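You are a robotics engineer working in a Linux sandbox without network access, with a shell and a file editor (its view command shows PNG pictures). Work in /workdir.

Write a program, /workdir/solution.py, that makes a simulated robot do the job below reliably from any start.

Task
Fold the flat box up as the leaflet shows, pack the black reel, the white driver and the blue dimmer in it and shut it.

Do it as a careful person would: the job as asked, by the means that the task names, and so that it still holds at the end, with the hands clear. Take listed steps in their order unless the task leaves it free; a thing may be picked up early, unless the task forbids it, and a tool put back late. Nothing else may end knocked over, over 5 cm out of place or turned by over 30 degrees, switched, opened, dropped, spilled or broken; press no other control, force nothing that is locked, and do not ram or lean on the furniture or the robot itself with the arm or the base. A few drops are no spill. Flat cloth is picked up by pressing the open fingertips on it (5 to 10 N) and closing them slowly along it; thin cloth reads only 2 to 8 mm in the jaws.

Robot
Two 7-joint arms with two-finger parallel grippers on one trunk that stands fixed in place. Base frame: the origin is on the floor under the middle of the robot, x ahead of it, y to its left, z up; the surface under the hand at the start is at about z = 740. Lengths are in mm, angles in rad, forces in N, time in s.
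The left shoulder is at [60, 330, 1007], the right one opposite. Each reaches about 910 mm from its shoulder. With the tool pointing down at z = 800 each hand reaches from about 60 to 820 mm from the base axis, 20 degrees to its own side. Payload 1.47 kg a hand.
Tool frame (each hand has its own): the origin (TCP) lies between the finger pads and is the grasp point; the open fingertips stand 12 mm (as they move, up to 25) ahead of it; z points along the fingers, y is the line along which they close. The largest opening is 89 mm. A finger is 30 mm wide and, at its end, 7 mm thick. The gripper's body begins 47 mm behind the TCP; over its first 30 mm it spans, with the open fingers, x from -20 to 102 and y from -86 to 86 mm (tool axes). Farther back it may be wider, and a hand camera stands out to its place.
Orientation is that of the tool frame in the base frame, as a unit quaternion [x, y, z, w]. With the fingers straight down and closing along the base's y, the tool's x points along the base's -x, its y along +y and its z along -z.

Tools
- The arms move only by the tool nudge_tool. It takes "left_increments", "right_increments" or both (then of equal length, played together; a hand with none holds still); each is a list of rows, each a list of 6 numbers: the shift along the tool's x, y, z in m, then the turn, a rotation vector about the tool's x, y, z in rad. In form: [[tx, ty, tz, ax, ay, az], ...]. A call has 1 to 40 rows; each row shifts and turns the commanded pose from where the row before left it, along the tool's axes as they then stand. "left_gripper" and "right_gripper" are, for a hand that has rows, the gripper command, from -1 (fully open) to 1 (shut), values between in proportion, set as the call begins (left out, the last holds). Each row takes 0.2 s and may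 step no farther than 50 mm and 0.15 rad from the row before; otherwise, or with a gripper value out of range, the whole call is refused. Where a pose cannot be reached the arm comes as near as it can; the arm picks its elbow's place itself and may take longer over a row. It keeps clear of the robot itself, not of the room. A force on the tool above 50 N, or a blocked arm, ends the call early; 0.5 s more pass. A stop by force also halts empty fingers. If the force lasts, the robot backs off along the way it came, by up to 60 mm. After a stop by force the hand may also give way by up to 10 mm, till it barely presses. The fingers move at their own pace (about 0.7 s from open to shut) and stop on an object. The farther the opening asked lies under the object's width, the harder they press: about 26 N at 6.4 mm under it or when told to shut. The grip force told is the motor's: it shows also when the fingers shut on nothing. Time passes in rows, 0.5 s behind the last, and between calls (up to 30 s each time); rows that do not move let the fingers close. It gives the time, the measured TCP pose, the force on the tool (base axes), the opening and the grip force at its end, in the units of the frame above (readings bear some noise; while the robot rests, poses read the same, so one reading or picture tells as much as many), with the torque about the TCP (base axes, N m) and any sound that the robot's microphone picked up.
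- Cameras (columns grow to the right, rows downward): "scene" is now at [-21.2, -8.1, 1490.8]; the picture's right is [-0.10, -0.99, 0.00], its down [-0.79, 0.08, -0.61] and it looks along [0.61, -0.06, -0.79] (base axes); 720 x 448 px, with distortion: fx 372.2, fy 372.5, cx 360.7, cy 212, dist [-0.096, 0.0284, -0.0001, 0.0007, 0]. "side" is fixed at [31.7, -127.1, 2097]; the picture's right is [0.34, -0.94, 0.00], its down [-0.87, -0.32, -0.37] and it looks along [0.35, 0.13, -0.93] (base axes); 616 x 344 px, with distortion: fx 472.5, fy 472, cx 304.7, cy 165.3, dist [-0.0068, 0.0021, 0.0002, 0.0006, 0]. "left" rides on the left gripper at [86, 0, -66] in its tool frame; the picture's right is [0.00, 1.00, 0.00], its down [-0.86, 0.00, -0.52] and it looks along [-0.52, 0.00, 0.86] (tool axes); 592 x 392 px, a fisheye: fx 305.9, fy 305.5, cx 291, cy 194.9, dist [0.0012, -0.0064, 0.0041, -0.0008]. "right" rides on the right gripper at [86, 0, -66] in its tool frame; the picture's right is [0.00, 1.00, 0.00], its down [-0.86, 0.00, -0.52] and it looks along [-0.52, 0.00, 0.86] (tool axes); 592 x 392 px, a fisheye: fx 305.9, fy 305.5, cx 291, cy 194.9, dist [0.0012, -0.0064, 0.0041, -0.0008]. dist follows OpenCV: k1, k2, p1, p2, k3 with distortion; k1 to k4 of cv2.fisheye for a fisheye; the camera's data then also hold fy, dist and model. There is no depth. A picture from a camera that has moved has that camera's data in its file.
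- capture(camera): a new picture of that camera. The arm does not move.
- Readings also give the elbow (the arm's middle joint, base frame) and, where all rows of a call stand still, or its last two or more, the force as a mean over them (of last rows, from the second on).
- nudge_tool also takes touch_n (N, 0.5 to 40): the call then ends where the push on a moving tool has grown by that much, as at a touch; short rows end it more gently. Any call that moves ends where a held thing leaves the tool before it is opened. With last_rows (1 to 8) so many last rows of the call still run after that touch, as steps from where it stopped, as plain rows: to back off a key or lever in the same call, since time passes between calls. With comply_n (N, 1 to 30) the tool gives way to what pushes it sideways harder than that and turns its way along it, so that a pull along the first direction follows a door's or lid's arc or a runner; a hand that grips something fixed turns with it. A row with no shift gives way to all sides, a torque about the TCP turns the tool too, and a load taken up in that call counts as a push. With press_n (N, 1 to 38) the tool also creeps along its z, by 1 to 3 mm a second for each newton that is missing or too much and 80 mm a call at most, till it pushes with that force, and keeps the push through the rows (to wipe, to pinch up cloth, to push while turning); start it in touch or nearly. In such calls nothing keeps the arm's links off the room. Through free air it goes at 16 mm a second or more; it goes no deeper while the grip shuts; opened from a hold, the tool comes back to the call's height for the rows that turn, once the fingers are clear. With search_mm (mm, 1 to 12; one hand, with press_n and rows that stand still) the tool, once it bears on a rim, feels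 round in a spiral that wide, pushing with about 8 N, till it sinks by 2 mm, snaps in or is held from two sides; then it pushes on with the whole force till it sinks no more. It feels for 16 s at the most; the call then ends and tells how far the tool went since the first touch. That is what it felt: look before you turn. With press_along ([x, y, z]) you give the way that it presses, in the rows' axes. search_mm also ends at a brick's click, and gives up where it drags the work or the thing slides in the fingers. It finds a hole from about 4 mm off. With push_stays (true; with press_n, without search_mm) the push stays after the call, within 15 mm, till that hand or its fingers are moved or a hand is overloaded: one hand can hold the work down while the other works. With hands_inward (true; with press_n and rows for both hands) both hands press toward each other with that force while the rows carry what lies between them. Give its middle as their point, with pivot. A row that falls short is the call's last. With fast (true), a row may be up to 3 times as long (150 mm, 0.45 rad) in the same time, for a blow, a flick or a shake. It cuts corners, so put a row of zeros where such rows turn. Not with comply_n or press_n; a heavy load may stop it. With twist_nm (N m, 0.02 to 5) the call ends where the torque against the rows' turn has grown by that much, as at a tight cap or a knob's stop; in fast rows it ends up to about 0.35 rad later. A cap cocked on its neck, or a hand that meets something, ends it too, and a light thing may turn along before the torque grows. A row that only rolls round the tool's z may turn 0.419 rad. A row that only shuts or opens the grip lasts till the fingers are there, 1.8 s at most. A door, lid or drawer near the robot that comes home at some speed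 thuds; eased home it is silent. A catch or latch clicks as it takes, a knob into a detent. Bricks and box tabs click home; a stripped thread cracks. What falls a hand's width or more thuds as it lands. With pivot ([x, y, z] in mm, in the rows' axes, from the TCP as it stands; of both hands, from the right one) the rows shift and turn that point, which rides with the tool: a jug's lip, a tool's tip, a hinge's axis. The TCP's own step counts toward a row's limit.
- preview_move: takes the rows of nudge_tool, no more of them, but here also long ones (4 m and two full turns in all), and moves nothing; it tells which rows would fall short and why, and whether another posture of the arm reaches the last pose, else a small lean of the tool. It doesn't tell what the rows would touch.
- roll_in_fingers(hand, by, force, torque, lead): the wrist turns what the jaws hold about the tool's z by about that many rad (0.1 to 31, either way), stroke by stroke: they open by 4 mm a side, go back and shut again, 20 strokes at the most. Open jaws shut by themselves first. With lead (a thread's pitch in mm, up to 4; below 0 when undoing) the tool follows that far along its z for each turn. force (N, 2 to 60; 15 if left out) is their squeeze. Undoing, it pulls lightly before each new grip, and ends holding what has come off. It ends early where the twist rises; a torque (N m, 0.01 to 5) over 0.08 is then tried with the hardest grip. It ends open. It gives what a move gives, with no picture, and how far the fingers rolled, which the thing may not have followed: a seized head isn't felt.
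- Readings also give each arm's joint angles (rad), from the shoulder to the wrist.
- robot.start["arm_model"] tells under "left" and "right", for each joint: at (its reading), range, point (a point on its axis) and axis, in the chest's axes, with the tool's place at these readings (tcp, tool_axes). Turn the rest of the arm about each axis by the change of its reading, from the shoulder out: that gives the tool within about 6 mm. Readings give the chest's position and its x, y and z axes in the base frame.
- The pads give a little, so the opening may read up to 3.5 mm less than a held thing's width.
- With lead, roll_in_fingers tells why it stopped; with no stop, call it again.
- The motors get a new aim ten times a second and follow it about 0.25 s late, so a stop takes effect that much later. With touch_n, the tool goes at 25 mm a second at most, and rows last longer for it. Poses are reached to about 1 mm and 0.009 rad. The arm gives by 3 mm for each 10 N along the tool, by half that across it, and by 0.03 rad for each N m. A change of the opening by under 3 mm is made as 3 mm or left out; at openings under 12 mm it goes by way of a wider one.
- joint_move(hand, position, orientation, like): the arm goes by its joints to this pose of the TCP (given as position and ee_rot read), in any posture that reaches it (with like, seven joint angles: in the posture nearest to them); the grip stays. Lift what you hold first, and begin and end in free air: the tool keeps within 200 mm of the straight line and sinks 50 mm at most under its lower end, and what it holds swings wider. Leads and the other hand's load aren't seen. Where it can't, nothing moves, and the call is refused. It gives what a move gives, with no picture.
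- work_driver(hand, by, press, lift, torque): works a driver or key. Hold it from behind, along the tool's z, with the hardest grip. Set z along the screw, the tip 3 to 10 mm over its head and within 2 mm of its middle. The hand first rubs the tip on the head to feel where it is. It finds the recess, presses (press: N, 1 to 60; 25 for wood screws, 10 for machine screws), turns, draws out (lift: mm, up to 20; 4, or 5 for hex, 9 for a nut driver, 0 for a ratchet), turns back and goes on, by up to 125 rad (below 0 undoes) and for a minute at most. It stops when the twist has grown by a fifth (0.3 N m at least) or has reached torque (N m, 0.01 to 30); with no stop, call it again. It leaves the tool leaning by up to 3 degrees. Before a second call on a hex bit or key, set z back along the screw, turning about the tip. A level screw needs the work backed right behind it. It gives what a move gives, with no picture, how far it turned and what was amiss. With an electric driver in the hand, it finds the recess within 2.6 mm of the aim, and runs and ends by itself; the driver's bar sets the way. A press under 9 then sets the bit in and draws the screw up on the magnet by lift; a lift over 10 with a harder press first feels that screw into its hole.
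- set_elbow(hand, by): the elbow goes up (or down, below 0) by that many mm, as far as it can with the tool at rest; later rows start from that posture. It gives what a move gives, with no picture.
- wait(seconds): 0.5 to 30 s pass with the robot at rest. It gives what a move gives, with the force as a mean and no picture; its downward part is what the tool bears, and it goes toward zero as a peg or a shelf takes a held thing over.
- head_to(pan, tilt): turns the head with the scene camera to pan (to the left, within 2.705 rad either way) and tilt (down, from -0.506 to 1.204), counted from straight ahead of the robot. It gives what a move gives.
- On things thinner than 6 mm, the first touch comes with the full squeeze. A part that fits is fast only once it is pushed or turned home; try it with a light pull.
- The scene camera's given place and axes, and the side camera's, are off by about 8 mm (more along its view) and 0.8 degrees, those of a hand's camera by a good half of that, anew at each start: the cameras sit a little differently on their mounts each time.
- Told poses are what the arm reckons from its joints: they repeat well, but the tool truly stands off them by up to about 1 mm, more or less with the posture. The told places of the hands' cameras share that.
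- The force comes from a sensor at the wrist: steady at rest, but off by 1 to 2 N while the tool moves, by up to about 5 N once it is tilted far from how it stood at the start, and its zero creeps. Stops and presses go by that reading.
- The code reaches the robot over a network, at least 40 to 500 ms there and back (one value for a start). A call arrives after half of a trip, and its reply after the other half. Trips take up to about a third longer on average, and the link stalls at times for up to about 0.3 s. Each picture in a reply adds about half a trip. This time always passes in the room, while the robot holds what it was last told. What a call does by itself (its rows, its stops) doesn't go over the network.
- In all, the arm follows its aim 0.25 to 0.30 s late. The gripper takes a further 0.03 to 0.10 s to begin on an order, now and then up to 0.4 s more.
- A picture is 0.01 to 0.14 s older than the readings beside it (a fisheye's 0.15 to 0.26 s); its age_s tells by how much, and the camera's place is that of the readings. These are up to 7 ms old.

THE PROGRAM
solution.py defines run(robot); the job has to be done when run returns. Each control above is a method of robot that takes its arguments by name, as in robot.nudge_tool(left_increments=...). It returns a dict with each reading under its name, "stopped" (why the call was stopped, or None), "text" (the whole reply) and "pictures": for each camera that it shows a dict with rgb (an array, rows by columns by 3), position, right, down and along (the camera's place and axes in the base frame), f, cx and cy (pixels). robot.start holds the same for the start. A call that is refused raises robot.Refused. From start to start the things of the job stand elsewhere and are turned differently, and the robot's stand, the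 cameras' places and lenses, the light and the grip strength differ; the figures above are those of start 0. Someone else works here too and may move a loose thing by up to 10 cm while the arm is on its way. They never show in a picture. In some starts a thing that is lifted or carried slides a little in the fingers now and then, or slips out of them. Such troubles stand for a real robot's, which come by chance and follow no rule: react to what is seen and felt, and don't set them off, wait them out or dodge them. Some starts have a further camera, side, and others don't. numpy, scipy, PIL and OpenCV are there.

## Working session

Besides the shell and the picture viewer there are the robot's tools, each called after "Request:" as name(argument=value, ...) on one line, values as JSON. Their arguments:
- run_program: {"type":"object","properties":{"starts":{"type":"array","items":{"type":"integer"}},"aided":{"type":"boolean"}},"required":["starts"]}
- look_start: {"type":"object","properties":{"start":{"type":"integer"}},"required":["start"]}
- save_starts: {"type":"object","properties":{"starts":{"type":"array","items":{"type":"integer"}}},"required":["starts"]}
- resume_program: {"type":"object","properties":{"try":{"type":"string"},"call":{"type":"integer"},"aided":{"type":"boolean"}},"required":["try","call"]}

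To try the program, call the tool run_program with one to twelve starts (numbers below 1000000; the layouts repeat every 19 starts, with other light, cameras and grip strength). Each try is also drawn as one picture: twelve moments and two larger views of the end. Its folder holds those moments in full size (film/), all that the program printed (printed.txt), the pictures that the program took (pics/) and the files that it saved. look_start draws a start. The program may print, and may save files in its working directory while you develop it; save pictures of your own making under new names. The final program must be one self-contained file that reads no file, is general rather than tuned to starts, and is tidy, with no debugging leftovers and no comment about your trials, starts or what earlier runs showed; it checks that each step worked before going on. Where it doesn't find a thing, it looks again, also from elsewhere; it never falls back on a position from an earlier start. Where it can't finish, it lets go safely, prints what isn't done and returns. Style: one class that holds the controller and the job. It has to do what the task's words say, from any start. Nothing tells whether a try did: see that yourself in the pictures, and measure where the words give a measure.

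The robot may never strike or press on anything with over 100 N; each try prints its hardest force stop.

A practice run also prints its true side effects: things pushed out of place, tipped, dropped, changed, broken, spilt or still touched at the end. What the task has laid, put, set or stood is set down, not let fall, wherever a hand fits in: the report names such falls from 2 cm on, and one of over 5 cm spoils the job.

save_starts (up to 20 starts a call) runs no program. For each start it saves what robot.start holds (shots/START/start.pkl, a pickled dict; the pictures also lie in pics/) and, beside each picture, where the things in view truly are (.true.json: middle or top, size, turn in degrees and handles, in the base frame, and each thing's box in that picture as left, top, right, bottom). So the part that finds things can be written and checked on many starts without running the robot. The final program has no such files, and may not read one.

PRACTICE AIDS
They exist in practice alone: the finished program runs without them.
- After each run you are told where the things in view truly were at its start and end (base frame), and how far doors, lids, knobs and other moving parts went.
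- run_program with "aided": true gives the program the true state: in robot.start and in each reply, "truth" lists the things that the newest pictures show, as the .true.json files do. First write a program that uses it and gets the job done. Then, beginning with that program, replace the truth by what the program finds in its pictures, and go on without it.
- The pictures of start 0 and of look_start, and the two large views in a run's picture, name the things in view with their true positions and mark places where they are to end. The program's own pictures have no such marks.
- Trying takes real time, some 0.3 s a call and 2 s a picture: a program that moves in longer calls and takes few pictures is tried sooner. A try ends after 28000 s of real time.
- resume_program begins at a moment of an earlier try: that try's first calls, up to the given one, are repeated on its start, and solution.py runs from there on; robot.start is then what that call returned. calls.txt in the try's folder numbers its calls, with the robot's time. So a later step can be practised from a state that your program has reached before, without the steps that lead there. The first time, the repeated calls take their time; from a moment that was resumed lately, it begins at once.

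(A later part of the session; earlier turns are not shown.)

```bash
cd /workdir && cat dev/src/0_head.py dev/src/1_init.py
```

```text
"""Fold the flat mailer box, pack the reel, the driver and the dimmer in it and shut it.

Lengths are in mm, angles in degrees, forces in N.  The box frame has its origin on the
table under the middle of the box's floor; y points to the lid, x away from the robot.
"""
import contextlib
import itertools
import re
from functools import partial
from types import SimpleNamespace

import cv2
import numpy as np
from scipy.optimize import least_squares
from scipy.spatial.transform import Rotation

HANDS = ("left", "right")
SIDE = {"left": 1, "right": -1}
OTHER = {"left": "right", "right": "left"}
UPRIGHT = Rotation.identity()
DOWN = Rotation.from_quat([0, 1, 0, 0])
WIDEST = 88.9
UPPER_ARM, FOREARM, WRIST_OFFSET, HAND_LENGTH = 297.7, 351.2, 76.0, 247.0
PARKED = {"left": (390, 470, 1160), "right": (420, -300, 1160)}
PARKED_JOINTS = {"left": [-0.4, -0.34, 0, 1.83, 0, 1.66, -1.97], "right": [0.08, -0.34, 0, 1.83, 0, 1.66, -1.49]}

TABLE = 740.0
CELL = 4.0
HOVER = 110
CARD = 3.0
WALL_HEIGHT = 52.5

# Length, width and height of each thing, and its place in the box.
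ITEMS = {
    "black reel": SimpleNamespace(size=(56, 56, 16), place=(-33, 28)),
    "white driver": SimpleNamespace(size=(80, 34, 18), place=(0, -35)),
    "blue dimmer": SimpleNamespace(size=(52, 34, 19), place=(34, 30)),
}

# Panels of the blank: parent, direction away from the parent, place of the crease, outline.
# Of a panel on the middle line, and of a pair of panels, only the far half is listed.
ENDS = {"near": -1, "far": 1}
MIDDLE_PANELS = {
    "floor": (None, None, 0, [(81.5, -86.5), (81.5, 86.5)]),
    "front wall": ("floor", (0, -1), 86.5, [(81.5, -86.5), (81.5, -135.7)]),
    "wall top": ("front wall", (0, -1), 135.7, [(78.4, -135.7), (78.4, -142.4)]),
    "inner wall": ("wall top", (0, -1), 142.4,
                   [(78.4, -142.4), (75.6, -188.6), (61, -188.6), (60, -191.6), (28, -191.6), (27, -188.6)]),
    "back wall": ("floor", (0, 1), 86.5, [(81.5, 86.5), (81.5, 135.8)]),
    "lid": ("back wall", (0, 1), 135.8, [(77, 135.8), (77, 299)]),
    "flap": ("lid", (0, 1), 299, [(71.8, 299), (60.4, 339)]),
}
PAIRED_PANELS = {
    "side": ("floor", (1, 0), 81.5, [(81.5, -83.2), (130, -83.2), (130, 83.2), (81.5, 83.2)]),
    "front ear": ("side", (0, -1), 83.2, [(83.2, -83.2), (128, -83.2), (128, -123), (117.7, -142.6), (83.2, -142.6)]),
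    "back ear": ("side", (0, 1), 83.2, [(84.7, 83.2), (128, 83.2), (128, 120.5), (118, 139.8), (84.7, 139.8)]),
    "wing": ("lid", (1, 0), 77,
             [(77, 141.5), (87, 146), (97, 154), (106, 166), (117.4, 188), (117.4, 276), (77, 292)]),
}
PANELS = {
    **{name: (parent, way, crease, half + [(-x, y) for x, y in half[::-1]])
       for name, (parent, way, crease, half) in MIDDLE_PANELS.items()},
    **{f"{end} {name}": (f"{end} side" if parent == "side" else parent, (sign * way[0], way[1]), crease,
                         [(sign * x, y) for x, y in outline])
       for end, sign in ENDS.items() for name, (parent, way, crease, outline) in PAIRED_PANELS.items()},
}


def rx(angle):
    return Rotation.from_rotvec([np.radians(angle), 0, 0])


def ry(angle):
    return Rotation.from_rotvec([0, np.radians(angle), 0])


def rz(angle):
    return Rotation.from_rotvec([0, 0, np.radians(angle)])


def sin(angle):
    return np.sin(np.radians(angle))


def cos(angle):
    return np.cos(np.radians(angle))


def wrap(angle):
    return (angle + 180) % 360 - 180


def norm(vectors):
    return np.linalg.norm(vectors, axis=-1)


def unit(vectors):
    return vectors / norm(vectors)[..., None]


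def tip(opening=0, x=0, y=0, above=0):
    """A point at the fingertips, counted from the TCP of a hand that points down."""
    return np.array([x, y, above + 30 - np.sqrt(55 ** 2 - (opening / 2 - 9) ** 2)])


def lean(hand, angle):
    """The tilt that leans a hand toward its own side."""
    return rx(-SIDE[hand] * angle)


def placed(points, pose):
    """Box-frame points in the base frame, for one box pose (x, y, yaw) or an array of them."""
    points, pose = np.asarray(points, float), np.asarray(pose, float)
    x, y, yaw = (pose[..., i, None] if pose.ndim > 1 else pose[i] for i in range(3))
    px, py, pz = np.moveaxis(points, -1, 0)
    return np.stack(np.broadcast_arrays(x + cos(yaw) * px - sin(yaw) * py,
                                        y + sin(yaw) * px + cos(yaw) * py, TABLE + pz), -1)


def along_outline(corners, step):
    """Evenly spaced points on an outline and its directions there."""
    corners = np.array(corners, float)
    points, directions = [], []
    for a, b in zip(corners, np.roll(corners, -1, 0)):
        count = max(1, round(norm(b - a) / step))
        points += [a + (b - a) * (i + 0.5) / count for i in range(count)]
        directions += [(b - a) / norm(b - a)] * count
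    return np.array(points), np.array(directions)


def sample(image, pixels, outside=np.nan):
    """Image values at an array of (column, row) places."""
    flat = np.asarray(pixels, np.float32).reshape(-1, pixels.shape[-2], 2)
    values = np.concatenate([cv2.remap(image, flat[i:i + 30000], None, cv2.INTER_LINEAR, borderValue=[outside] * 4)
                             for i in range(0, len(flat), 30000)])
    return values.reshape(pixels.shape[:-1] + image.shape[2:])


def distance_from(mask):
    """Distance of every map cell from a region, negative inside it."""
    outside, inside = (cv2.distanceTransform(np.uint8(part), cv2.DIST_L2, 5) for part in (mask == 0, mask != 0))
    return np.clip(outside - inside, -250, 250) * np.float32(CELL)


class BoxJob:
    """Controller and job.  A step that goes wrong raises RuntimeError and is tried again."""

    def __init__(self, robot):
        self.robot = robot
        self.state = robot.start
        chest, axes = np.array(self.state["chest position"]), np.array(self.state["chest axes"])
        arms = self.state["arm_model"]
        self.shoulder = {hand: chest + arms[hand]["point"][0] @ axes for hand in HANDS}
        self.roll_sign = {hand: np.sign(np.dot(arms[hand]["axis"][6], arms[hand]["tool_axes"][2])) for hand in HANDS}
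        self.aim = {hand: self.tool(hand) for hand in HANDS}
        self.tare = {hand: np.zeros(3) for hand in HANDS}
        self.taken_from = None
        self.clicks = 0

        self.mount = {camera: np.zeros(6) for camera in ("scene", *HANDS)}
        self.calibrated = False
        self.grey = {camera: np.full(3, 95, np.float32) for camera in self.mount}
        self.cells = np.stack(np.meshgrid(np.arange(100, 1000, CELL), np.arange(-700, 850, CELL), [TABLE],
                                          indexing="ij"), -1)[:, :, 0]
        self.bare_table = self.cells[60:150:3, 60:300:3].reshape(-1, 3)
        self.room = None
        self.overview = None
        self.items = {}
        self.laid = set()

        self.pose = None
        self.fold = dict.fromkeys(PANELS, 0.0)
        self.overfold = {f"{end} {kind}": angle for end in ENDS for kind, angle in (("side", 156), ("wing", 163))}
        self.edges = {name: along_outline(panel[3], 4) for name, panel in PANELS.items()}
        self.owner = np.array([name for name in PANELS for _ in self.edges[name][0]])

    # ------------------------------------------------------------------ moving

    def call(self, control, **arguments):
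        try:
            reply = getattr(self.robot, control)(**arguments)
        except self.robot.Refused as refusal:
            raise RuntimeError(f"{control} was refused: {refusal}") from refusal
        if "left_position" in reply:
            self.state = reply
        self.clicks += sum(line.count("click") for line in reply["text"].splitlines() if line.startswith("heard"))
        return reply

    def tool(self, hand):
        return np.array(self.state[hand + "_position"]), Rotation.from_quat(self.state[hand + "_ee_rot"])

    def force(self, hand):
        return self.state[hand + "_contact_force"] - self.tare[hand]

    def frame(self, spin, origin=(0, 0), turn=0, box=None):
        """Working axes on the box, or on whatever has the pose box, for a hand spun by spin.

        at() gives the tool pose that puts a fingertip point on a point of these axes; where() and
        push() tell in these axes where a hand's fingertip point is and what force the hand exerts.
        """
        box = self.pose if box is None else box
        zero, axes = placed((*origin, 0), box), rz(box[2] + turn)
        straight = rz(spin - turn) * DOWN

        def at(point, finger=tip(), tilt=UPRIGHT):
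            return zero + axes.apply(point - tilt.apply(finger)), axes * tilt * straight

        def where(hand, finger=tip()):
            position, rotation = self.tool(hand)
            return axes.inv().apply(position + (rotation * straight.inv()).apply(finger) - zero)

        return SimpleNamespace(at=at, where=where, push=lambda hand: -axes.inv().apply(self.force(hand)))

    def move(self, paths, opening=None, step=40, turn=7.5, rest=2, **options):
        """Moves the hands in step through their lists of poses; step and turn are per row.

        Tells whether the move ended at a touch that was asked for.
        """
        self.overview = None
        rows, ends = {hand: [] for hand in paths}, []
        for hand in paths:
            if norm(self.force(hand)) < 1.2:
                self.aim[hand] = self.tool(hand)
        for goals in zip(*paths.values()):
            legs = {hand: (goal[0] - self.aim[hand][0], (self.aim[hand][1].inv() * goal[1]).as_rotvec())
                    for hand, goal in zip(paths, goals)}
            count = 1 + int(max(max(norm(shift) / step, np.degrees(norm(swing)) / turn)
                                for shift, swing in legs.values()))
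            for (hand, (shift, swing)), goal in zip(legs.items(), goals):
                axes = self.aim[hand][1] * Rotation.from_rotvec(np.outer(np.arange(count) / count, swing))
                rows[hand] += (np.c_[axes.inv().apply(shift) / 1000, np.tile(swing, (count, 1))] / count).tolist()
                self.aim[hand] = goal
            ends.append(count + (ends[-1] if ends else 0))

        if opening is not None:
            options.update({hand + "_gripper": float(np.clip(1 - 2 * opening / WIDEST, -1, 1)) for hand in paths})
        for first in range(0, ends[-1] + rest, 40):
            batch = {hand + "_increments": (rows[hand] + [[0.0] * 6] * rest)[first:first + 40] for hand in paths}
            reply = self.call("nudge_tool", **batch, **options)
            if reply["stopped"] or "out of reach" in reply["text"]:
                break
        else:
            return False

        before = dict(self.aim)
        self.aim.update({hand: self.tool(hand) for hand in (HANDS if reply["stopped"] else paths)})
        if "held thing left" in reply["text"] and not self.taken_from:
            # Card that slides off both pads stops the call and takes the other hand's push away.
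            for hand in set(HANDS) - set(paths):
                self.move({hand: [before[hand]]})
            row = re.search(r"stopped in row (\d+)", reply["text"])
            leg = min(np.searchsorted(ends, first + (int(row.group(1)) if row else 40)), len(ends) - 1)
            return self.move({hand: path[leg:] for hand, path in paths.items()}, opening, step, turn, rest, **options)
        if "touch_n" in options and reply["stopped"] and "held thing left" not in reply["text"]:
            return True
        raise RuntimeError(reply["stopped"] or "a pose is out of reach")

    def shift(self, hand, by, **options):
        position, rotation = self.aim[hand]
        return self.move({hand: [(position + by, rotation)]}, **options)

    def grip(self, hand, opening):
        self.shift(hand, 0, opening=opening, rest=5)
        return self.state[hand + "_grip_width"]

    def travel(self, goals, opening=None, step=40):
        """Goes through free air, rolling each wrist the way round that its last joint allows."""
        paths = {}
        for hand, (position, rotation) in goals.items():
            start, axes = self.aim[hand] = self.tool(hand)
            change = axes.inv() * rotation
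            roll = 2 * np.degrees(np.arctan2(*change.as_quat()[2:]))
            swing = (change * rz(-roll)).as_rotvec()
            needed = (self.posture(hand, position, *rotation.as_matrix().T[::2])[2]
                      - self.roll_sign[hand] * np.degrees(self.state[hand + "_joint angles"][6]))
            roll = needed + wrap(roll - needed)
            paths[hand] = [(start + (position - start) * t, axes * Rotation.from_rotvec(swing * t) * rz(roll * t))
                           for t in (0.25, 0.5, 0.75, 1)]
        self.move(paths, opening, step)
        for hand in goals:
            self.tare[hand] = np.array(self.state[hand + "_contact_force"])

    def rise(self, hand):
        """Lets go of the card and lifts a hand clear of the box."""
        if self.tool(hand)[0][2] > TABLE + HOVER:
            return
        if self.state[hand + "_grip_force"] > 5 and self.state[hand + "_grip_width"] > 0.5:
            self.grip(hand, self.state[hand + "_grip_width"] + 20)
        if norm(self.force(hand)) > 3:
            self.move({hand: [(self.tool(hand)[0] + (0, 0, 1), self.aim[hand][1])]}, step=4, rest=0)
        self.shift(hand, (0, 0, TABLE + HOVER + 30 - self.aim[hand][0][2]), step=25, rest=0)

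    def park(self, hands=HANDS):
        """Lifts the hands out of the head camera's view, into a known posture."""
        goals = {hand: (np.array(PARKED[hand], float), rz(90 * SIDE[hand]) * DOWN) for hand in hands
                 if norm(self.tool(hand)[0] - PARKED[hand]) > 10}
        for hand in goals:
            self.rise(hand)
        if goals:
            with contextlib.suppress(RuntimeError):
                self.travel(goals)
        for hand, (position, rotation) in goals.items():
            drift = np.abs(np.subtract(self.state[hand + "_joint angles"], PARKED_JOINTS[hand])).max()
            if drift > 0.5 or norm(self.tool(hand)[0] - position) > 10:
                self.call("joint_move", hand=hand, position=position.tolist(),
                          orientation=rotation.as_quat().tolist(), like=PARKED_JOINTS[hand])
                self.aim[hand] = self.tool(hand)

    def press(self, holds):
        """Lowers shut fingers on the card until they press straight down with their force."""
        def above(hold, height):
            corner = np.abs(hold.tilt.as_matrix()[2, :2]) @ (15, 4.5)
            return self.frame(180).at(np.add(hold.point, (0, 0, corner + height)), tilt=hold.tilt)

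        if self.move({hold.hand: [above(hold, 5)] for hold in holds}, rest=1, touch_n=8):
            raise RuntimeError("something is under the holding finger")
        self.move({hold.hand: [above(hold, -3)] for hold in holds}, step=3)
        give, excess = {hand: np.array([0.6, 0.6, 0.4]) for hand in HANDS}, dict.fromkeys(HANDS, np.zeros(3))
        for _ in range(8):
            before, excess = excess, {hold.hand: self.force(hold.hand) - (0, 0, hold.force) for hold in holds}
            if all(abs(force[2]) < 3 and norm(force[:2]) < 2.5 for force in excess.values()):
                return
            for hand, force in excess.items():
                give[hand] *= 0.6 if force @ before[hand] < 0 else 1
            self.move({hand: [(self.aim[hand][0] + np.clip(force, -12, 10) * give[hand], self.aim[hand][1])]
                       for hand, force in excess.items()}, step=3)
        if any(self.force(hold.hand)[2] < hold.force / 2 for hold in holds):
            raise RuntimeError("the holding finger found no card")
```

```bash
cd /workdir && cat dev/src/2_see.py
```

```text
    # ------------------------------------------------------------------ cameras

    def picture(self, camera):
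        return self.develop(camera, self.call("capture", camera=camera)["pictures"][camera])

    def develop(self, camera, raw):
        """Adds the colours relative to the table's and a map of how card-like they are."""
        view = dict(raw, camera=camera)
        rgb = np.asarray(raw["rgb"], np.float32) + 1
        seen = sample(rgb, self.project(view, self.bare_table))
        seen = seen[np.abs(np.log(seen[:, 0] / seen[:, 2])) < 0.28]
        seen = seen[(seen[:, 1] > 45) & (seen[:, 1] < 205)]
        if len(seen) > 40:
            self.grey[camera] = np.median(seen, 0)
        view["colour"] = rgb / self.grey[camera]
        red, _, blue = np.moveaxis(view["colour"], -1, 0)
        view["card"] = (red - blue) / 0.73
        hue = np.log(cv2.GaussianBlur(red, (0, 0), 0.8) / cv2.GaussianBlur(blue, (0, 0), 0.8))
        view["lit"] = cv2.medianBlur(red.copy(), 5) > 0.45
        view["is card"] = np.float32((hue > 0.32) & (hue < 0.95) & view["lit"])
        return view

    def eye(self, view, mount=None):
        """Place and axes (rows) of a picture's camera, corrected for how it sits on its mount."""
        mount = self.mount[view["camera"]] if mount is None else mount
        axes = np.array([view["right"], view["down"], view["along"]])
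        return view["position"] + mount[:3] @ axes, cv2.Rodrigues(np.radians(mount[3:]))[0] @ axes

    def project(self, view, points, mount=None):
        place, axes = self.eye(view, mount)
        x, y, z = np.moveaxis((points - place) @ axes.T, -1, 0)
        k = view["dist"]
        radius = np.hypot(x, y) + 1e-9
        angle = np.arctan2(radius, z)
        if view["model"] == "fisheye":
            t2 = np.minimum(angle, 1.3) ** 2
            scale = angle * (1 + t2 * (k[0] + t2 * (k[1] + t2 * (k[2] + t2 * k[3])))) / radius
            u, v = x * scale, y * scale
        else:
            scale = np.tan(np.minimum(angle, 1.1)) / radius
            a, b = x * scale, y * scale
            r2 = a * a + b * b
            scale = 1 + r2 * (k[0] + r2 * (k[1] + r2 * k[4]))
            u = a * scale + 2 * k[2] * a * b + k[3] * (r2 + 2 * a * a)
            v = b * scale + k[2] * (r2 + 2 * b * b) + 2 * k[3] * a * b
        return np.stack([u * view["f"] + view["cx"], v * view["fy"] + view["cy"]], -1)

    # ------------------------------------------------------------------ seeing the box

    @staticmethod
    def panel_frames(fold):
        """Rotation and shift that take each panel from the flat blank to its folded place."""
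        frames = {"floor": (np.eye(3), np.array([0, 0, 1.5]))}
        for name, (parent, way, crease, _) in PANELS.items():
            if parent:
                turn, shift = frames[parent]
                bend = cv2.Rodrigues(np.radians(fold[name]) * np.array([way[1], -way[0], 0.0]))[0]
                pivot = crease * np.array([*way, 0.0])
                frames[name] = (turn @ bend, shift + turn @ (pivot - bend @ pivot))
        return frames

    def rim(self, fold):
        """Box-frame points on all panel edges, with the edge's direction and the panel's normal."""
        parts = [(self.edges[name][0] @ turn[:, :2].T + shift, self.edges[name][1] @ turn[:, :2].T,
                  np.tile(turn[:, 2], (len(self.edges[name][0]), 1)))
                 for name, (turn, shift) in self.panel_frames(fold).items()]
        return [np.concatenate(part) for part in zip(*parts)]

    def silhouette(self, view, pose, fold):
        points, _, normals = self.rim(fold)
        layers = self.project(view, placed(points + np.linspace(-1.5, 1.5, 4)[:, None, None] * normals, pose))
        mask = np.zeros(view["card"].shape, np.uint8)
        for name in PANELS:
            for layer in layers[:, self.owner == name]:
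                cv2.fillPoly(mask, [np.int32(layer * 8)], 1, shift=3)
        return np.float32(cv2.morphologyEx(mask, cv2.MORPH_CLOSE, np.ones((3, 3))))

    def match_edges(self, view, pose, fold, reach):
        """Finds the card's outline in a picture within reach of where the model puts it."""
        points, directions, normals = self.rim(fold)
        centre, beside, face = (self.project(view, placed(points + step, pose))
                                for step in (0, directions, 1.5 * normals))
        per_mm = norm(beside - centre)
        across = (beside - centre)[:, ::-1] * [1, -1] / per_mm[:, None]
        covered = sample(self.silhouette(view, pose, fold),
                         centre[:, None] + np.array([-6, -4, 4, 6, -9, 9])[:, None] * across[:, None])
        behind, before = covered[:, :2].mean(1), covered[:, 2:4].mean(1)
        across *= np.where(behind > before, 1, -1)[:, None]
        chosen = np.flatnonzero((np.abs(behind - before) > 0.9) & (covered[:, 4:].min(1) < 0.1))
        if not len(chosen):
            return chosen, np.zeros((0, 2)), np.zeros(0)

        # The edge shows at the border of the face turned to the camera, plus part of the dark cut.
        spot = placed(points, pose)
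        facing = np.sign(np.sum((self.eye(view)[0] - spot) * (placed(points + normals, pose) - spot), 1))
        shift = facing * np.sum((face - centre) * across, 1)
        shift = np.where(shift > 0, shift, 0.3 * shift)[chosen]

        span = int(2 * max(2.0, reach * np.median(per_mm[chosen]))) + 8
        steps = np.arange(-span, span + 1) / 2
        across = across[chosen]
        line = centre[chosen, None] + (steps + shift[:, None])[..., None] * across[:, None]
        windows = np.lib.stride_tricks.sliding_window_view(sample(view["card"], line), 17, axis=1)
        inner, outer = windows[..., :3].mean(-1), windows[..., -3:].mean(-1)
        drop = windows[..., 3:8].mean(-1) - windows[..., 9:14].mean(-1)
        drop = np.where((outer < 0.3) & (outer > -0.3) & (inner - outer > 0.3) & np.isfinite(drop), drop, 0)
        rows, best = np.arange(len(chosen)), drop.argmax(1)
        good = (drop[rows, best] > 0.22) & (best > 0) & (best < drop.shape[1] - 1)
        rows, best = rows[good], best[good]
        low, mid, high = (drop[rows, best + i] for i in (-1, 0, 1))
        found = steps[best + 8] + 0.25 * (low - high) / (low - 2 * mid + high - 1e-9)
        return chosen[rows], across[rows], np.sum(centre[chosen[rows]] * across[rows], 1) + found

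    def fit(self, views, hinges=(), calibrate=False, reaches=(10, 5, 3, 2)):
        """Fits the box's pose, the given hinges or those of a raised lid and, on request, the camera mounts.

        Returns how many edge points agree with the result.
        """
        if self.fold["back wall"] + self.fold["lid"] > 10 and len(views) > 1:
            hinges = ("back wall", "lid", "flap")
        cameras = sorted({view["camera"] for view in views}) if calibrate else []
        guess = np.r_[self.pose, [self.fold[name] for name in hinges], np.zeros(6 * len(cameras))]
        doubt = np.r_[[20, 20, 5], [10] * len(hinges), [5, 5, 8, 0.6, 0.6, 0.6] * len(cameras)]
        values = np.concatenate([guess[:3 + len(hinges)]] + [self.mount[camera] for camera in cameras])

        def unpack(values):
            return (values[:3], {**self.fold, **dict(zip(hinges, values[3:]))},
                    {**self.mount, **dict(zip(cameras, values[3 + len(hinges):].reshape(-1, 6)))})

        def misses(values):
            pose, fold, mount = unpack(values)
            points = placed(self.rim(fold)[0], pose)
            return np.concatenate([np.sum(self.project(view, points[index], mount[view["camera"]]) * across, 1) - found
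                                   for view, (index, across, found) in zip(views, matches)]
                                  + [(values - guess) / doubt])

        for reach in reaches:
            matches = [self.match_edges(view, self.pose, self.fold, reach) for view in views]
            values = least_squares(misses, values, loss="cauchy", f_scale=reach / 4, x_scale=doubt, max_nfev=12).x
            self.pose, self.fold, self.mount = unpack(values)
        return int(np.sum(np.abs(misses(values)[:-len(values)]) < 1.0))

    def search_box(self, view):
        """The pose and folds that match the box's outline best, anywhere on the table, with a lid that may be up."""
        x, y, yaw = (450, 100, 0) if self.pose is None else self.pose
        turns = range(-180, 180, 3) if self.pose is None else range(-42, 43, 3)
        lids = ((0, 0), (25, 30), (20, 50), (45, 25), (50, 50), (88, 92)) if self.fold["flap"] > 15 else [(0, 0)]
        card = np.pad(sample(view["is card"], self.project(view, self.cells), 0), 110)
        reach = np.arange(-110, 111) * CELL
        patch = self.project(view, np.stack(np.meshgrid(reach + x, reach + y, [TABLE], indexing="ij"), -1)[:, :, 0])

        def match(turn, wall, lid):
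            fold = {**self.fold, "back wall": wall, "lid": lid}
            shape = sample(self.silhouette(view, (x, y, yaw + turn), fold), patch, 0)
            area = cv2.matchTemplate(card - 0.3, 2 * shape - cv2.dilate(shape, np.ones((9, 9))), cv2.TM_CCORR)
            cell = self.cells[np.unravel_index(area.argmax(), area.shape)]
            return area.max(), np.r_[cell[:2], yaw + turn], fold

        lids = {*lids, (self.fold["back wall"], self.fold["lid"])}
        return max((match(turn, *lid) for turn in turns for lid in lids), key=lambda found: found[0])[1:]

    def find_box(self, view):
        """Fits the box where it was and, if it may have moved, where a search finds it; keeps the better fit."""
        before = self.pose, self.fold
        guesses = [] if self.pose is None else [before]
        if not guesses or self.overlap(view) < 0.78:
            guesses.append(self.search_box(view))
        best, least = before, 0.5
        for self.pose, self.fold in guesses:
            self.fit([view], reaches=(20, 10, 5, 3, 2))
            if self.overlap(view) > least:
                best, least = (self.pose, self.fold), self.overlap(view) + 0.02
        self.pose, self.fold = best
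        return best is not before
```

```bash
cd /workdir && cat dev/src/4_job.py
```

```text
    def make_room(self, steps):
        """Slides the box, and moves things aside, until the first step can be done; tells in which way."""
        for tries_left in range(6, -1, -1):
            self.survey()
            margins = [min(self.way_margin(way, self.pose[None], self.loose_items())[0], 20) for way in steps[0].ways]
            if max(margins) >= 0 or not tries_left:
                break
            goal, margin = self.best_place(steps, self.loose_items())
            if margin < 4 and self.loose_items():
                free_goal, free_margin = self.best_place(steps, {})
                if free_margin > margin + 4:
                    self.move_aside(free_goal)
                    continue
            if margin < max(margins) + 2:
                break
            self.slide(goal)
        if max(margins) < -7:
            raise RuntimeError("there is no room for the hands")
        return steps[0].ways[int(np.argmax(margins))]

    @staticmethod
    def hold(hand, point, tilt, force=30):
        return SimpleNamespace(hand=hand, point=(*point, CARD)[:3], tilt=lean(hand, tilt), force=force)

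    @staticmethod
    def reach(hand, spin, opening, *stops):
        """Outer stops (point, tilt) of a working hand's path, beginning with the place where it waits."""
        return SimpleNamespace(hand=hand, spin=spin, opening=opening, stops=stops)

    def take_stand(self, way):
        """Brings the hands over the box, looks at it again and holds it down."""
        if way.holds:
            self.travel({hold.hand: self.frame(180).at((*hold.point[:2], HOVER), tilt=hold.tilt)
                         for hold in way.holds}, 0)
        for reach in way.reaches:
            point, tilt = reach.stops[0]
            self.travel({reach.hand: self.frame(reach.spin).at(point, tip(reach.opening), tilt)}, reach.opening)
        self.track(HANDS)
        if way.holds:
            self.press(way.holds)

    def sliding_ways(self):
        """The flat blank is slid under two fingers; once a wall stands, the box is taken by that."""
        if self.fold["near side"] < 80:
            return [SimpleNamespace(holds=[self.hold("right", (0, -60), 15, 15), self.hold("left", (0, 210), 10, 15)],
                                    reaches=[])]
        stops = [((-81, -30, z), UPRIGHT) for z in (HOVER, 24)]
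        return [SimpleNamespace(holds=[], reaches=[self.reach(hand, 90 * SIDE[hand], 30, *stops)]) for hand in HANDS]

    def slide(self, goal):
        ends = np.array([self.pose, goal])
        way = max(self.sliding_ways(), key=lambda way: self.way_margin(way, ends, self.loose_items()).min())
        self.take_stand(way)
        for reach in way.reaches:
            self.pinch(reach)
        change, centre = goal - self.pose, placed((0, 0, 0), self.pose)
        if way.holds:
            change *= 1 + min(1.0, 7 / norm(change * (1, 1, 1.7)))

        def path(position, rotation):
            return [(centre + (*change[:2] * t, 0) + rz(change[2] * t).apply(position - centre),
                     rz(change[2] * t) * rotation) for t in (0.25, 0.5, 0.75, 1)]

        stopped = self.move({part.hand: path(*self.aim[part.hand]) for part in way.holds + way.reaches},
                            step=5, turn=2, touch_n=30 if way.holds else 15)
        self.pose = ends.mean(0) if stopped else goal
        for reach in way.reaches:
            self.grip(reach.hand, reach.opening)

    def pinch(self, reach):
        """Takes an upright wall between the jaws."""
        if self.move({reach.hand: [self.frame(reach.spin).at(reach.stops[1][0])]}, touch_n=6):
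            raise RuntimeError("the fingers met the top of the wall")
        if not 0.5 < self.grip(reach.hand, 0) < 14:
            raise RuntimeError("the wall is not in the jaws")

    # ------------------------------------------------------------------ folding

    def lifting_way(self, panel, length, offset, hand, spin, opening, hold, gap=7):
        """A panel is lifted at its free edge, length from its crease and offset along it."""
        outward, crease = np.array(PANELS[panel][1]), PANELS[panel][2]
        origin = outward * crease + np.abs(outward[::-1]) * offset
        outside = origin + outward * (length + gap + 15)
        stops = ((*outside, HOVER), UPRIGHT), ((*outside, 0), UPRIGHT), ((*origin - 15 * outward, 20), UPRIGHT)
        return SimpleNamespace(holds=[hold] if hold else [], reaches=[self.reach(hand, spin, opening, *stops)],
                               panel=panel, length=length, gap=gap, hand=hand, opening=opening,
                               axes=(spin, origin, np.degrees(np.arctan2(*-outward[::-1]))))

    def get_under(self, way):
        """Walks the open fingers under the edge of a flat panel; tells how far off the edge was.

        The panel lies toward -x of the working axes.  One finger lifts the edge a little by
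        friction, the other stays on the table and takes it over from below.
        """
        hand, axes, half = way.hand, self.frame(*way.axes), way.opening / 2 + 2
        first, second = tip(way.opening, 15, half), tip(way.opening, 15, -half)
        askew, x = rz(-4) * rx(-1), -way.length - way.gap
        self.move({hand: [axes.at((x, half, 100), first, askew), axes.at((x, half, 4), first, askew)]}, step=25)
        self.move({hand: [axes.at((x + 1, half, -1.5), first, askew)]}, step=3)
        for _ in range(4):
            if axes.push(hand)[2] < -1.5:
                break
            self.shift(hand, (0, 0, -1.2))
        ground = axes.where(hand, first)[2]

        x = 2 - way.length
        for _ in range(6):
            self.move({hand: [axes.at((x, half, ground + 0.5), first, askew)]}, step=3)
            if axes.push(hand)[0] > 7:
                break
            x += min(0.8 * (8 - axes.push(hand)[0]), 4)
        off = axes.where(hand, first)[0] + way.length
        if abs(off) > 6:
            raise RuntimeError("the fingers missed the edge of the " + way.panel)

        rock = rx(np.degrees(5.3 / (2 * half)))
        self.move({hand: [axes.at((x + 0.5, half, ground + 7.5), first, rz(-4) * rock)]}, step=2, rest=1)
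        self.move({hand: [axes.at((x + 0.5, half, ground + 7.5), first, rock),
                          axes.at((x + 0.5, -half, ground + 2.2), second, rz(6) * rock),
                          axes.at((x + 1, -half, ground + 6.2), second, rz(6))]}, step=2)
        return off

    def swing_up(self, way, until=90):
        """Swings a panel up on the fingers' edges; tells how far off its crease was."""
        hand, axes, length = way.hand, self.frame(*way.axes), way.length
        angle, off = self.fold[way.panel] + (0.77 * self.fold["lid"] if way.panel == "back wall" else 0), 0
        flat = angle < np.degrees(8 / length)
        if flat:
            angle, off = np.degrees(13 / length), self.get_under(way)

        def on_edge(a, away=0):
            radius = length - (6 * (1 - a / 110) if length < 60 else 6 * min(1, a / 1.4 / angle) + a / 15)
            point = (off * (1 if length < 150 else cos(a)) - radius * cos(a) - away, 0,
                     2 + radius * sin(a) - 10 * (a / 90) ** 2)
            return axes.at(point, tip(way.opening, 15, above=5), ry(-min(a - angle + 5, 15)))

        if not flat:
            self.move({hand: [on_edge(angle, length * (1 - cos(angle)) + way.gap + 6)]}, step=20)
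        self.move({hand: [on_edge(a) for a in np.linspace(angle, until, 8 + int(length / 35))]},
                  step=4 if length < 60 else 6)
        return off

    def crease_upright(self, way, radius, wait):
        """Folds a panel far over and holds it there, so that it springs back to upright."""
        off = self.swing_up(way)
        hand, axes, edge = way.hand, self.frame(*way.axes), tip(way.opening, 15)
        points = [np.array([off - radius * cos(a) - 1.5 * sin(a), 0, 1.5 + radius * sin(a) - 1.5 * cos(a)])
                  for a in np.linspace(90, self.overfold[way.panel], 5)]
        path = [axes.at(point, edge, ry(-6)) for point in points]
        self.move({hand: path}, step=8)
        aim = points[-1]
        for _ in range(6):
            short = points[-1] - axes.where(hand, edge)
            if short[2] > -0.7 or axes.push(hand)[2] < -25:
                break
            aim = aim + 1.3 * short
            self.move({hand: [axes.at(aim, edge, ry(-6))]}, step=4)
        self.call("wait", seconds=wait)
        self.move({hand: path[::-1] + [axes.at((-25, 0, 40), edge), axes.at((-25, 0, HOVER), edge)]}, step=15)
        self.fold[way.panel] = 95.0
        self.fold.update({name: -42.0 for name, panel in PANELS.items() if panel[0] == way.panel})

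    def is_upright(self, panel):
        """Measures a side or a wing; if it sprang back too far, the next try folds it farther."""
        end, kind = panel.split()
        ears = [f"{end} {which} ear" for which in ("front", "back")] if kind == "side" else []
        views = [self.survey(), self.look_down("left", (0, 0 if ears else 190))]
        for name in [panel] + ears:
            self.read_hinges(views[1:], {name: range(0, 110, 3) if name == panel else range(-70, 30, 4)})
        self.fit(views, [panel] + ears)
        if self.fold[panel] > 70:
            self.overfold[panel] = min(self.overfold[panel] + (93 if ears else 89) - self.fold[panel], 170)
        return self.fold[panel] >= 89.5

    @staticmethod
    def ear_stop(ear, angle):
        """Where the shut fingers stand, and how they lean, to push an ear to an angle."""
        signs = np.array([ENDS[ear.split()[0]], PANELS[ear][1][1]])
        behind = np.array([cos(angle), sin(angle)])
        point = (81.5, 83.2) + 40 * np.array([-sin(angle), cos(angle)]) + behind * (1.5 + np.abs(behind) @ (15, 6))
        x, y = behind * signs
        return (*point * signs, 11), Rotation.from_rotvec(np.radians(12) * np.array([-y, x, 0]))

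    def ear_way(self, ear, spin):
        hand = "left" if "back" in ear else "right"
        hold = self.hold("right", (0, -130), 15, 15) if hand == "left" else self.hold("left", (0, 45), 35)
        stops = [self.ear_stop(ear, angle) for angle in (-56, 0, 90, 163)]
        waiting = ((*stops[0][0][:2], HOVER), stops[0][1])
        return SimpleNamespace(holds=[hold], reaches=[self.reach(hand, spin, 0, waiting, *stops)],
                               panel=ear, hand=hand, spin=spin)

    def fold_ear(self, way):
        """Sweeps an ear far inward; after a front ear, nudges its side wall square again."""
        hand, axes = way.hand, self.frame(way.spin)
        stops = [self.ear_stop(way.panel, a) for a in np.linspace(min(self.fold[way.panel] - 12, -56), 163, 13)]
        path = [axes.at(point, tilt=tilt) for point, tilt in stops]
        over = [axes.at((*point[:2], 70), tilt=tilt) for point, tilt in stops]
        self.move({hand: [over[0], path[0]]}, step=20, rest=0)
        self.move({hand: path[1:]}, step=10, rest=17)
        self.move({hand: path[-2:5:-1] + [over[6]]}, step=20, rest=0)
        self.fold[way.panel] = 92.0
        if "front" in way.panel:
            sign = ENDS[way.panel.split()[0]]
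            self.move({hand: [axes.at((sign * x, -60, z), tip(0, -15 * sign))
                              for x, z in ((97, 70), (97, 35), (79.5, 35), (97, 35))]}, step=8)

    def is_ear_in(self, ear):
        """An ear shows in the box's outline while it is out; once in, its cut edge is a dark line on the card."""
        side = PANELS[ear][0]
        views = [self.survey(), self.look_down("left", (0, 130 if "back" in ear else -20), 240)]
        self.read_hinges(views[1:], {ear: range(-68, 93, 8)})
        self.fit(views, [side])
        red = views[1]["colour"][..., 0]
        lines = cv2.GaussianBlur(np.log(cv2.morphologyEx(red, cv2.MORPH_CLOSE, np.ones((9, 9))) / red), (0, 0), 1.5)

        def darkness(angle):
            points = self.rim({**self.fold, ear: angle})[0][self.owner == ear]
            top = points[points[:, 2] > points[:, 2].max() - 4]
            return np.median(sample(lines, self.project(views[1], placed(top, self.pose)), 0))

        if self.fold[ear] > 10:
            self.fold[ear] = max(range(11, 108, 3), key=darkness)
        return self.fold[ear] > 80

    def front_way(self):
        way = self.lifting_way("front wall", 105, 0, "right", -90, 70, self.hold("left", (0, 45), 35))
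        way.later = [self.reach("right", 180, 40, ((0, -199, 36), rx(35)), ((0, -104, 64), rx(55)),
                                ((0, -78, 58), rx(55)), ((0, -68, 20), UPRIGHT))]
        return way

    def roll_front(self, way):
        """Raises the front wall, rolls the inner wall over between the jaws and presses its tabs home."""
        if self.fold["front wall"] < 30:
            self.swing_up(way)
            self.shift("right", rz(self.pose[2]).apply((0, -70, 15)), rest=0)
            self.shift("right", (0, 0, 55), rest=0)
            self.fold["front wall"] = 45.0
        axes = self.frame(180)

        def jaws(y, z, tilt, opening=40):
            return axes.at((0, y, z), tip(opening, y=-opening / 2), rx(tilt))

        lower = 12 if self.fold["wall top"] + self.fold["inner wall"] > 40 else 0
        self.travel({"right": jaws(-215, 130, 35)}, 40)
        self.move({"right": [jaws(-215, 25, 35)]}, rest=0)
        self.move({"right": [jaws(-175, 35 - lower, 40), jaws(-115, 48 - 1.5 * lower, 55)]}, step=10)
        self.move({"right": [jaws(-100, 46 - lower, 55), jaws(-89, 42, 55)]}, step=5)
        self.move({"right": [jaws(-88, 40, 25), jaws(-88, 36, 0)]}, step=5, turn=4.5)
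        for opening, z in ((40, 26), (33, 18), (29, 13), (29, 7), (23, 7.5), (17, 8), (0, 8)):
            self.move({"right": [jaws(-88, z, 0, max(opening, 10))]}, opening, step=3, rest=3)
        for _ in range(6):
            if self.state["right_grip_width"] < 11.5:
                break
            # The tabs drag on the floor: the arm helps the jaws and takes some of the weight off.
            lacking = (0, -12, 3) - axes.push("right")
            self.shift("right", rz(self.pose[2]).apply(np.clip(lacking * (0, 0.7, 0.35), -3, 2)), step=2, rest=4)
        self.move({"right": [jaws(-88, 9, 0, self.state["right_grip_width"])]}, step=2)
        self.fold.update({"front wall": 90.0, "wall top": 85.0, "inner wall": 95.0})
        self.grip("right", 30)
        self.move({"right": [axes.at((0, -80, WALL_HEIGHT + 15))]}, step=15, rest=0)
        self.grip("right", 0)
        self.press([self.hold("right", (0, -80, WALL_HEIGHT + 1), 0, 22)])
        self.call("wait", seconds=5)

    def is_front_locked(self):
        self.park()
        views = [self.picture("scene"), self.look_down("right", (0, -20))]
        if self.clicks < 2:
            self.read_hinges(views, {"front wall": range(0, 91, 6), "wall top": range(0, 86, 17),
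                                     "inner wall": range(0, 96, 19)})
        self.fit(views, ["front wall"])
        return self.clicks >= 2 and self.fold["front wall"] > 84

    def crease_flap(self, way):
        """Creases the flap only to upright: its spring against the inner wall will keep the lid shut."""
< truncated lines 276-309 >
...59), (30, 61), (45, 64), (60, 66), (78, 66), (96, 66))))
        self.pinch(way.reaches[1])
        self.swing_up(way, 58)
        # The hand leans far back while its body passes the lid's end.
        down = behind((190, 162, 60), (143, 80, 60), (144, 50, 48))
        if not self.move({"left": down + arc}, step=5, turn=4, touch_n=12):
            self.call("wait", seconds=8)
            self.move({"left": arc[:1:-1]}, step=8, rest=0)
        self.move({"left": behind((160, 40, 35), (240, 43, 35), (266, 200, 35))}, step=12)
        self.fold.update({"back wall": 45.0, "lid": 30.0})

    def measure_lid(self):
        ranges = {"back wall": range(0, 91, 6), "lid": range(0, 97, 6)}
        self.park()
        view = self.picture("scene")
        self.read_hinges([view], ranges)
        views = [view if self.overlap(view) > 0.78 else self.survey(), self.look_down("right", (0, -40), 330)]
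        self.read_hinges(views, ranges)
        self.fit(views)
        return views

    def is_back_up(self):
        self.measure_lid()
        return self.fold["back wall"] > 30

    # ------------------------------------------------------------------ packing

    def in_box(self, pose):
        return rz(-self.pose[2]).apply((*pose[:2] - self.pose[:2], 0))[:2]

    def loose_items(self):
        return {name: pose for name, pose in self.items.items() if np.abs(self.in_box(pose)).max() > 80}

    def look_for(self, name):
        """Finds a thing with the head camera or, failing that, with the right hand's."""
        self.survey()
        for point in ((0, -20), (0, -260), (130, -260), (-60, -420), (120, -420)):
            if name in self.items:
                break
            found = self.find_item(self.look_down("right", point, 330), name, placed((*point, 0), self.pose), 250, 2)
            if found is not None:
                self.items[name] = found
        if name not in self.items:
            raise RuntimeError(f"the {name} is not to be seen")
        return self.items[name]

    def choose_grasp(self, name):
        """The spin on the thing and the tilt with which the right hand has the most room, and that room."""
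        pose, opening = self.items[name], ITEMS[name].size[1] + 18
        others = {other: place for other, place in self.items.items() if other != name}
        centres, radii = self.hand_shape(opening)
        walls = placed(self.rim(self.fold)[0], self.pose)

        def room(spin, tilt, height):
            position, rotation = self.grasp_pose(name, pose, spin, tilt, height)
            gap = np.min(norm((position + rotation.apply(centres))[:, None] - walls).min(1) - radii)
            stance = self.grasp_pose(name, (0, 0, 0), spin, tilt, height)
            return min(self.margin("right", stance, opening, pose[None], others)[0], gap, 25)

        grasps = [(spin, tilt, min(room(spin, tilt, height) for height in (5, 40, 80)))
                  for spin in range(0, 360, 20 if name == "black reel" else 180) for tilt in (0, -10, 20, 30)]
        return max(grasps, key=lambda grasp: grasp[2] - abs(grasp[1]) / 2 - abs(wrap(pose[2] + grasp[0] - 180)) / 100)

    def grasp_pose(self, name, pose, spin, tilt, height=0):
        axes = self.frame(spin, turn=spin - 180, box=pose)
        return axes.at((0, 0, 2.5 + 15 * abs(sin(tilt)) + height), tip(ITEMS[name].size[1]), ry(-tilt))

    def pick(self, name):
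        """Takes a thing in the right hand after a close look; tells the hand's tilt."""
        seen, width = self.look_for(name), ITEMS[name].size[1]
        floor = 0 if name in self.loose_items() else CARD
        spin, tilt, room = self.choose_grasp(name)
        if room < -25:
            raise RuntimeError(f"the hand cannot get at the {name}")
        self.travel({"right": self.grasp_pose(name, seen, spin, tilt, 80)}, WIDEST)
        pose = self.find_item(self.picture("right"), name, seen, 30, 0.8, floor)
        if pose is None or norm(pose[:2] - seen[:2]) > 15 or abs(wrap(2 * (pose[2] - seen[2]))) > 50:
            del self.items[name]
            raise RuntimeError(f"the {name} is no longer where it was")
        pose[2] = seen[2] + wrap(2 * (pose[2] - seen[2])) / 2
        self.move({"right": [self.grasp_pose(name, pose, spin, tilt, 60)]}, width + 18)
        if self.move({"right": [self.grasp_pose(name, pose, spin, tilt, floor)]}, touch_n=7):
            raise RuntimeError(f"the fingers met something on their way down to the {name}")
        if abs(self.grip("right", width - 7) - width + 1) > 3.5:
            self.grip("right", width + 18)
            raise RuntimeError(f"the {name} is not in the jaws")
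        del self.items[name]
        self.taken_from = self.aim["right"]
        return tilt

    def set_down(self, floor):
        """Lowers what the right hand holds until it rests, and opens the jaws."""
        drop = self.tool("right")[0][2] - TABLE - floor - 18
        touched = self.shift("right", (0, 0, -drop), step=3, touch_n=4)
        self.taken_from = None
        self.grip("right", self.state["right_grip_width"] + 13)
        self.rise("right")
        if not touched:
            raise RuntimeError("no floor was felt under the hand")

    def carry(self, target):
        """Carries a thing to a tool pose, turning it in front of the box, clear of leaflet, lid and shoulder."""
        (position, rotation), width = self.aim["right"], self.state["right_grip_width"]
        corner = np.r_[self.pose[0] + 40, min(position[1], target[0][1], self.pose[1] - 100), target[0][2]]
        self.move({"right": [(np.r_[position[:2], corner[2]], rotation)]}, step=12)
        for pose in (corner, rotation), (corner, target[1]), target:
            self.travel({"right": pose}, step=25)
            if abs(self.state["right_grip_width"] - width) > 3.5:
                raise RuntimeError("it slipped out of the jaws")

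    def move_aside(self, box):
        """Moves the thing that is nearest to a box pose to a free spot farther off."""
        loose = self.loose_items()
        front = placed((0, -140, 0), box)[:2]
        name = min(loose, key=lambda item: norm(loose[item][:2] - front))
        start = np.r_[loose.pop(name)[:2], TABLE]
        spots = self.cells[self.room[..., 0] > 60][::7]
        reach = norm(spots[:, :2] - self.shoulder["right"][:2])
        spots = spots[(reach > 300) & (reach < 620) & (spots[:, 1] < min(front[1], self.pose[1] - 140) - 260)
                      & (self.gaps(spots[:, None], 0, loose).min(0) > 90)]
        if not len(spots):
            raise RuntimeError(f"there is no free spot for the {name}")
        self.carry(self.grasp_pose(name, (*spots[norm(spots - start).argmin(), :2], 0), 180, self.pick(name), 30))
        self.set_down(0)

    def pack(self, name, _way):
        tilt = self.pick(name)

        def slot():
            return (*placed((*ITEMS[name].place, 0), self.pose)[:2], self.pose[2])

        self.carry(self.grasp_pose(name, slot(), 180, tilt, WALL_HEIGHT + 16))
        self.track(("scene", "right"))
        self.move({"right": [self.grasp_pose(name, slot(), 180, tilt, WALL_HEIGHT)]}, step=12)
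        self.set_down(CARD)
        self.laid.add(name)

    def is_packed(self, name):
        """A thing that only fell into the box is taken up again, if the hand has room for that."""
        self.survey()
        found = self.find_item(self.look_down("right", (0, -10)), name, self.pose, 70, 1, CARD)
        if found is None:
            return False
        self.items[name] = found
        length, width, _ = ITEMS[name].size
        axes = np.abs(rz(0 if name == "black reel" else found[2] - self.pose[2]).as_matrix()[:2, :2])
        inside = np.max(np.abs(self.in_box(found) - (0, 2)) + axes @ (length / 2, width / 2)) < 69
        return inside and (name in self.laid or self.choose_grasp(name)[2] < -5)

    # ------------------------------------------------------------------ shutting

    def shutting_way(self):
        stops = [((0, y, z), rx(-tilt)) for y, z, tilt in ((280, 190, 50), (240, 51, 59), (81, 51, 59), (50, 45, 10))]
        return SimpleNamespace(holds=[self.hold("right", (0, -81, WALL_HEIGHT), 60, 15)],
                               reaches=[self.reach("left", 180, 30, *stops)],
                               later=[self.reach("right", 180, 0, ((0, -130, 62), rx(60)), ((0, -53, 77), rx(50)))])

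    def shut(self, _way):
        """The left hand swings the lid over and presses it home while the right tucks the flap in."""
        box = self.frame(180)

        def astride(lid, opening=80, away=0):
            """One finger of the open hand backs the back wall, the other bears on the lid."""
            spans = np.array([self.on_lid(90, lid, distance) for distance in np.arange(10, 100, 0.5)]) - (0, 88, 38)
            _, y, z = spans[np.abs(norm(spans) - opening - 1).argmin()]
            return box.at(np.add((0, 88, 38), away), tip(opening, y=opening / 2), rx(-np.degrees(np.arctan2(z, -y))))

        def tucking(*points):
            return [box.at((0, y, z), tip(50, y=-25), rx(50)) for y, z in points]

        def gently(paths, opening=None):
            if self.move(paths, opening, step=4, turn=2, touch_n=12):
                self.move({"left": [astride(50, 30, (0, 150, 40))]}, step=12)
                raise RuntimeError("the lid catches on something")

        # The wings pass the back ears only once the back wall is upright, so the push begins close to the crease.
        arc = [astride(50, 30, self.on_lid(wall, 50, 20) - self.on_lid(90, 50, 20)) for wall in range(25, 91, 13)]
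        self.move({"left": [astride(50, 30, (0, 160, 0)), arc[0]]}, 30, step=15)
        gently({"left": arc})
        for lid, opening in ((42, 45), (38, 62), (36, 80)):
            gently({"left": [astride(lid, opening)]}, opening)
        gently({"left": [astride(lid) for lid in (45, 54, 63, 71)]})
        self.move({"right": [box.at((0, y, 62), tilt=rx(60)) for y in (-86, -130)]}, step=10, rest=0)
        self.move({"right": tucking((-155, 60), (-140, 115), (-93, 115))}, 50, step=12)
        self.move({"right": tucking((-93, 94), (-87, 85), (-78, 79), (-68, 77))}, step=4)
        self.move({"left": [astride(78)], "right": tucking((-69, 56))}, step=3)
        self.move({"left": [astride(81)], "right": tucking((-80, 61))}, step=3, rest=0)
        self.move({"right": tucking((-140, 70))}, step=8)
        self.move({"left": [astride(91)]}, step=3, turn=1.7, touch_n=10)
        self.fold.update({"back wall": 88.0, "lid": 92.0, "flap": 88.0})
        self.shift("left", rz(self.pose[2]).apply((0, 15, 15)), step=4)

    def is_shut(self):
        self.call("wait", seconds=5)
        views = self.measure_lid()
        self.read_hinges(views, {"flap": range(16, 89, 8)})
        wall, lid, flap = (self.fold[name] for name in ("back wall", "lid", "flap"))
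        return wall > 75 and wall + lid > 177 and flap > 70

    # ------------------------------------------------------------------ the job

    def steps(self):
        """The job in the leaflet's order: what is done, in which ways it can be, how, and how it is checked."""
        def step(name, ways, act, check):
            return SimpleNamespace(name=name, ways=ways, act=act, check=check)

        yield step("measure the blank", [], self.calibrate, lambda: self.calibrated)
        spins = {"near": (180, 0), "far": (0, 180)}
        for end, sign in ENDS.items():
            panel = end + " side"
            ways = [self.lifting_way(panel, 48.5, 35 * SIDE[hand], hand, spin, 50,
                                     self.hold(OTHER[hand], (-30 * sign, -20 * SIDE[hand]), 30))
                    for spin in spins[end] for hand in HANDS[::-1]]
            yield step("fold up the " + panel, ways, partial(self.crease_upright, radius=35, wait=20),
                       partial(self.is_upright, panel))
        for which, end in itertools.product(("back", "front"), ("far", "near")):
            ear = f"{end} {which} ear"
            yield step("fold in the " + ear, [self.ear_way(ear, spin) for spin in spins[end]], self.fold_ear,
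                       partial(self.is_ear_in, ear))
        yield step("roll the front wall over", [self.front_way()], self.roll_front, self.is_front_locked)
        for end, sign in ENDS.items():
            panel = end + " wing"
            ways = [self.lifting_way(panel, 40.4, 243, "left", spin, 46, self.hold("right", (-30 * sign, 192), 28))
                    for spin in spins[end]]
            yield step("fold up the " + panel, ways, partial(self.crease_upright, radius=29, wait=3),
                       partial(self.is_upright, panel))
        way = self.lifting_way("flap", 40, 0, "left", 270, 50, self.hold("right", (0, 190), 33))
        yield step("crease the flap", [way], self.crease_flap, self.is_flap_creased)
        yield step("raise the back wall", [self.lid_way()], self.raise_back, self.is_back_up)
        for name in ITEMS:
            yield step("pack the " + name, [], partial(self.pack, name), partial(self.is_packed, name))
        yield step("shut the lid", [self.shutting_way()], self.shut, self.is_shut)

    def attempt(self, steps):
        """Tries the first of the steps once and tells whether it worked."""
        step, way = steps[0], None
        try:
            if step.ways:
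                way = self.make_room(steps)
                self.take_stand(way)
            step.act(way)
        except RuntimeError as trouble:
            print(f"While trying to {step.name}: {trouble}")
        for _ in range(3):
            try:
                self.let_go([hold.hand for hold in way.holds] if way else [])
                return step.check()
            except RuntimeError as trouble:
                print(f"After trying to {step.name}: {trouble}")
        raise RuntimeError("the work cannot be checked")

    def let_go(self, last=()):
        """Puts a carried thing back where it was taken from and parks the hands, those named last."""
        if self.taken_from and self.state["right_grip_force"] > 5:
            position, rotation = self.taken_from
            self.carry((np.r_[position[:2], TABLE + WALL_HEIGHT + 40], rotation))
            self.set_down(0)
        self.taken_from = None
        self.park(sorted(HANDS, key=lambda hand: hand in last))

    def run(self):
        todo = list(self.steps())
        try:
            while todo:
                if not any(self.attempt([step for step in todo if step.ways or step is todo[0]]) for _ in range(6)):
                    raise RuntimeError("it did not work in six tries")
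                todo.pop(0)
            self.park()
            print("The box is folded, packed and shut.")
        except RuntimeError as trouble:
            print(f"Stopped: {trouble}. Not done: {', '.join(step.name for step in todo) or 'parking the hands'}.")
            with contextlib.suppress(RuntimeError):
                self.let_go()


def run(robot):
    BoxJob(robot).run()
```

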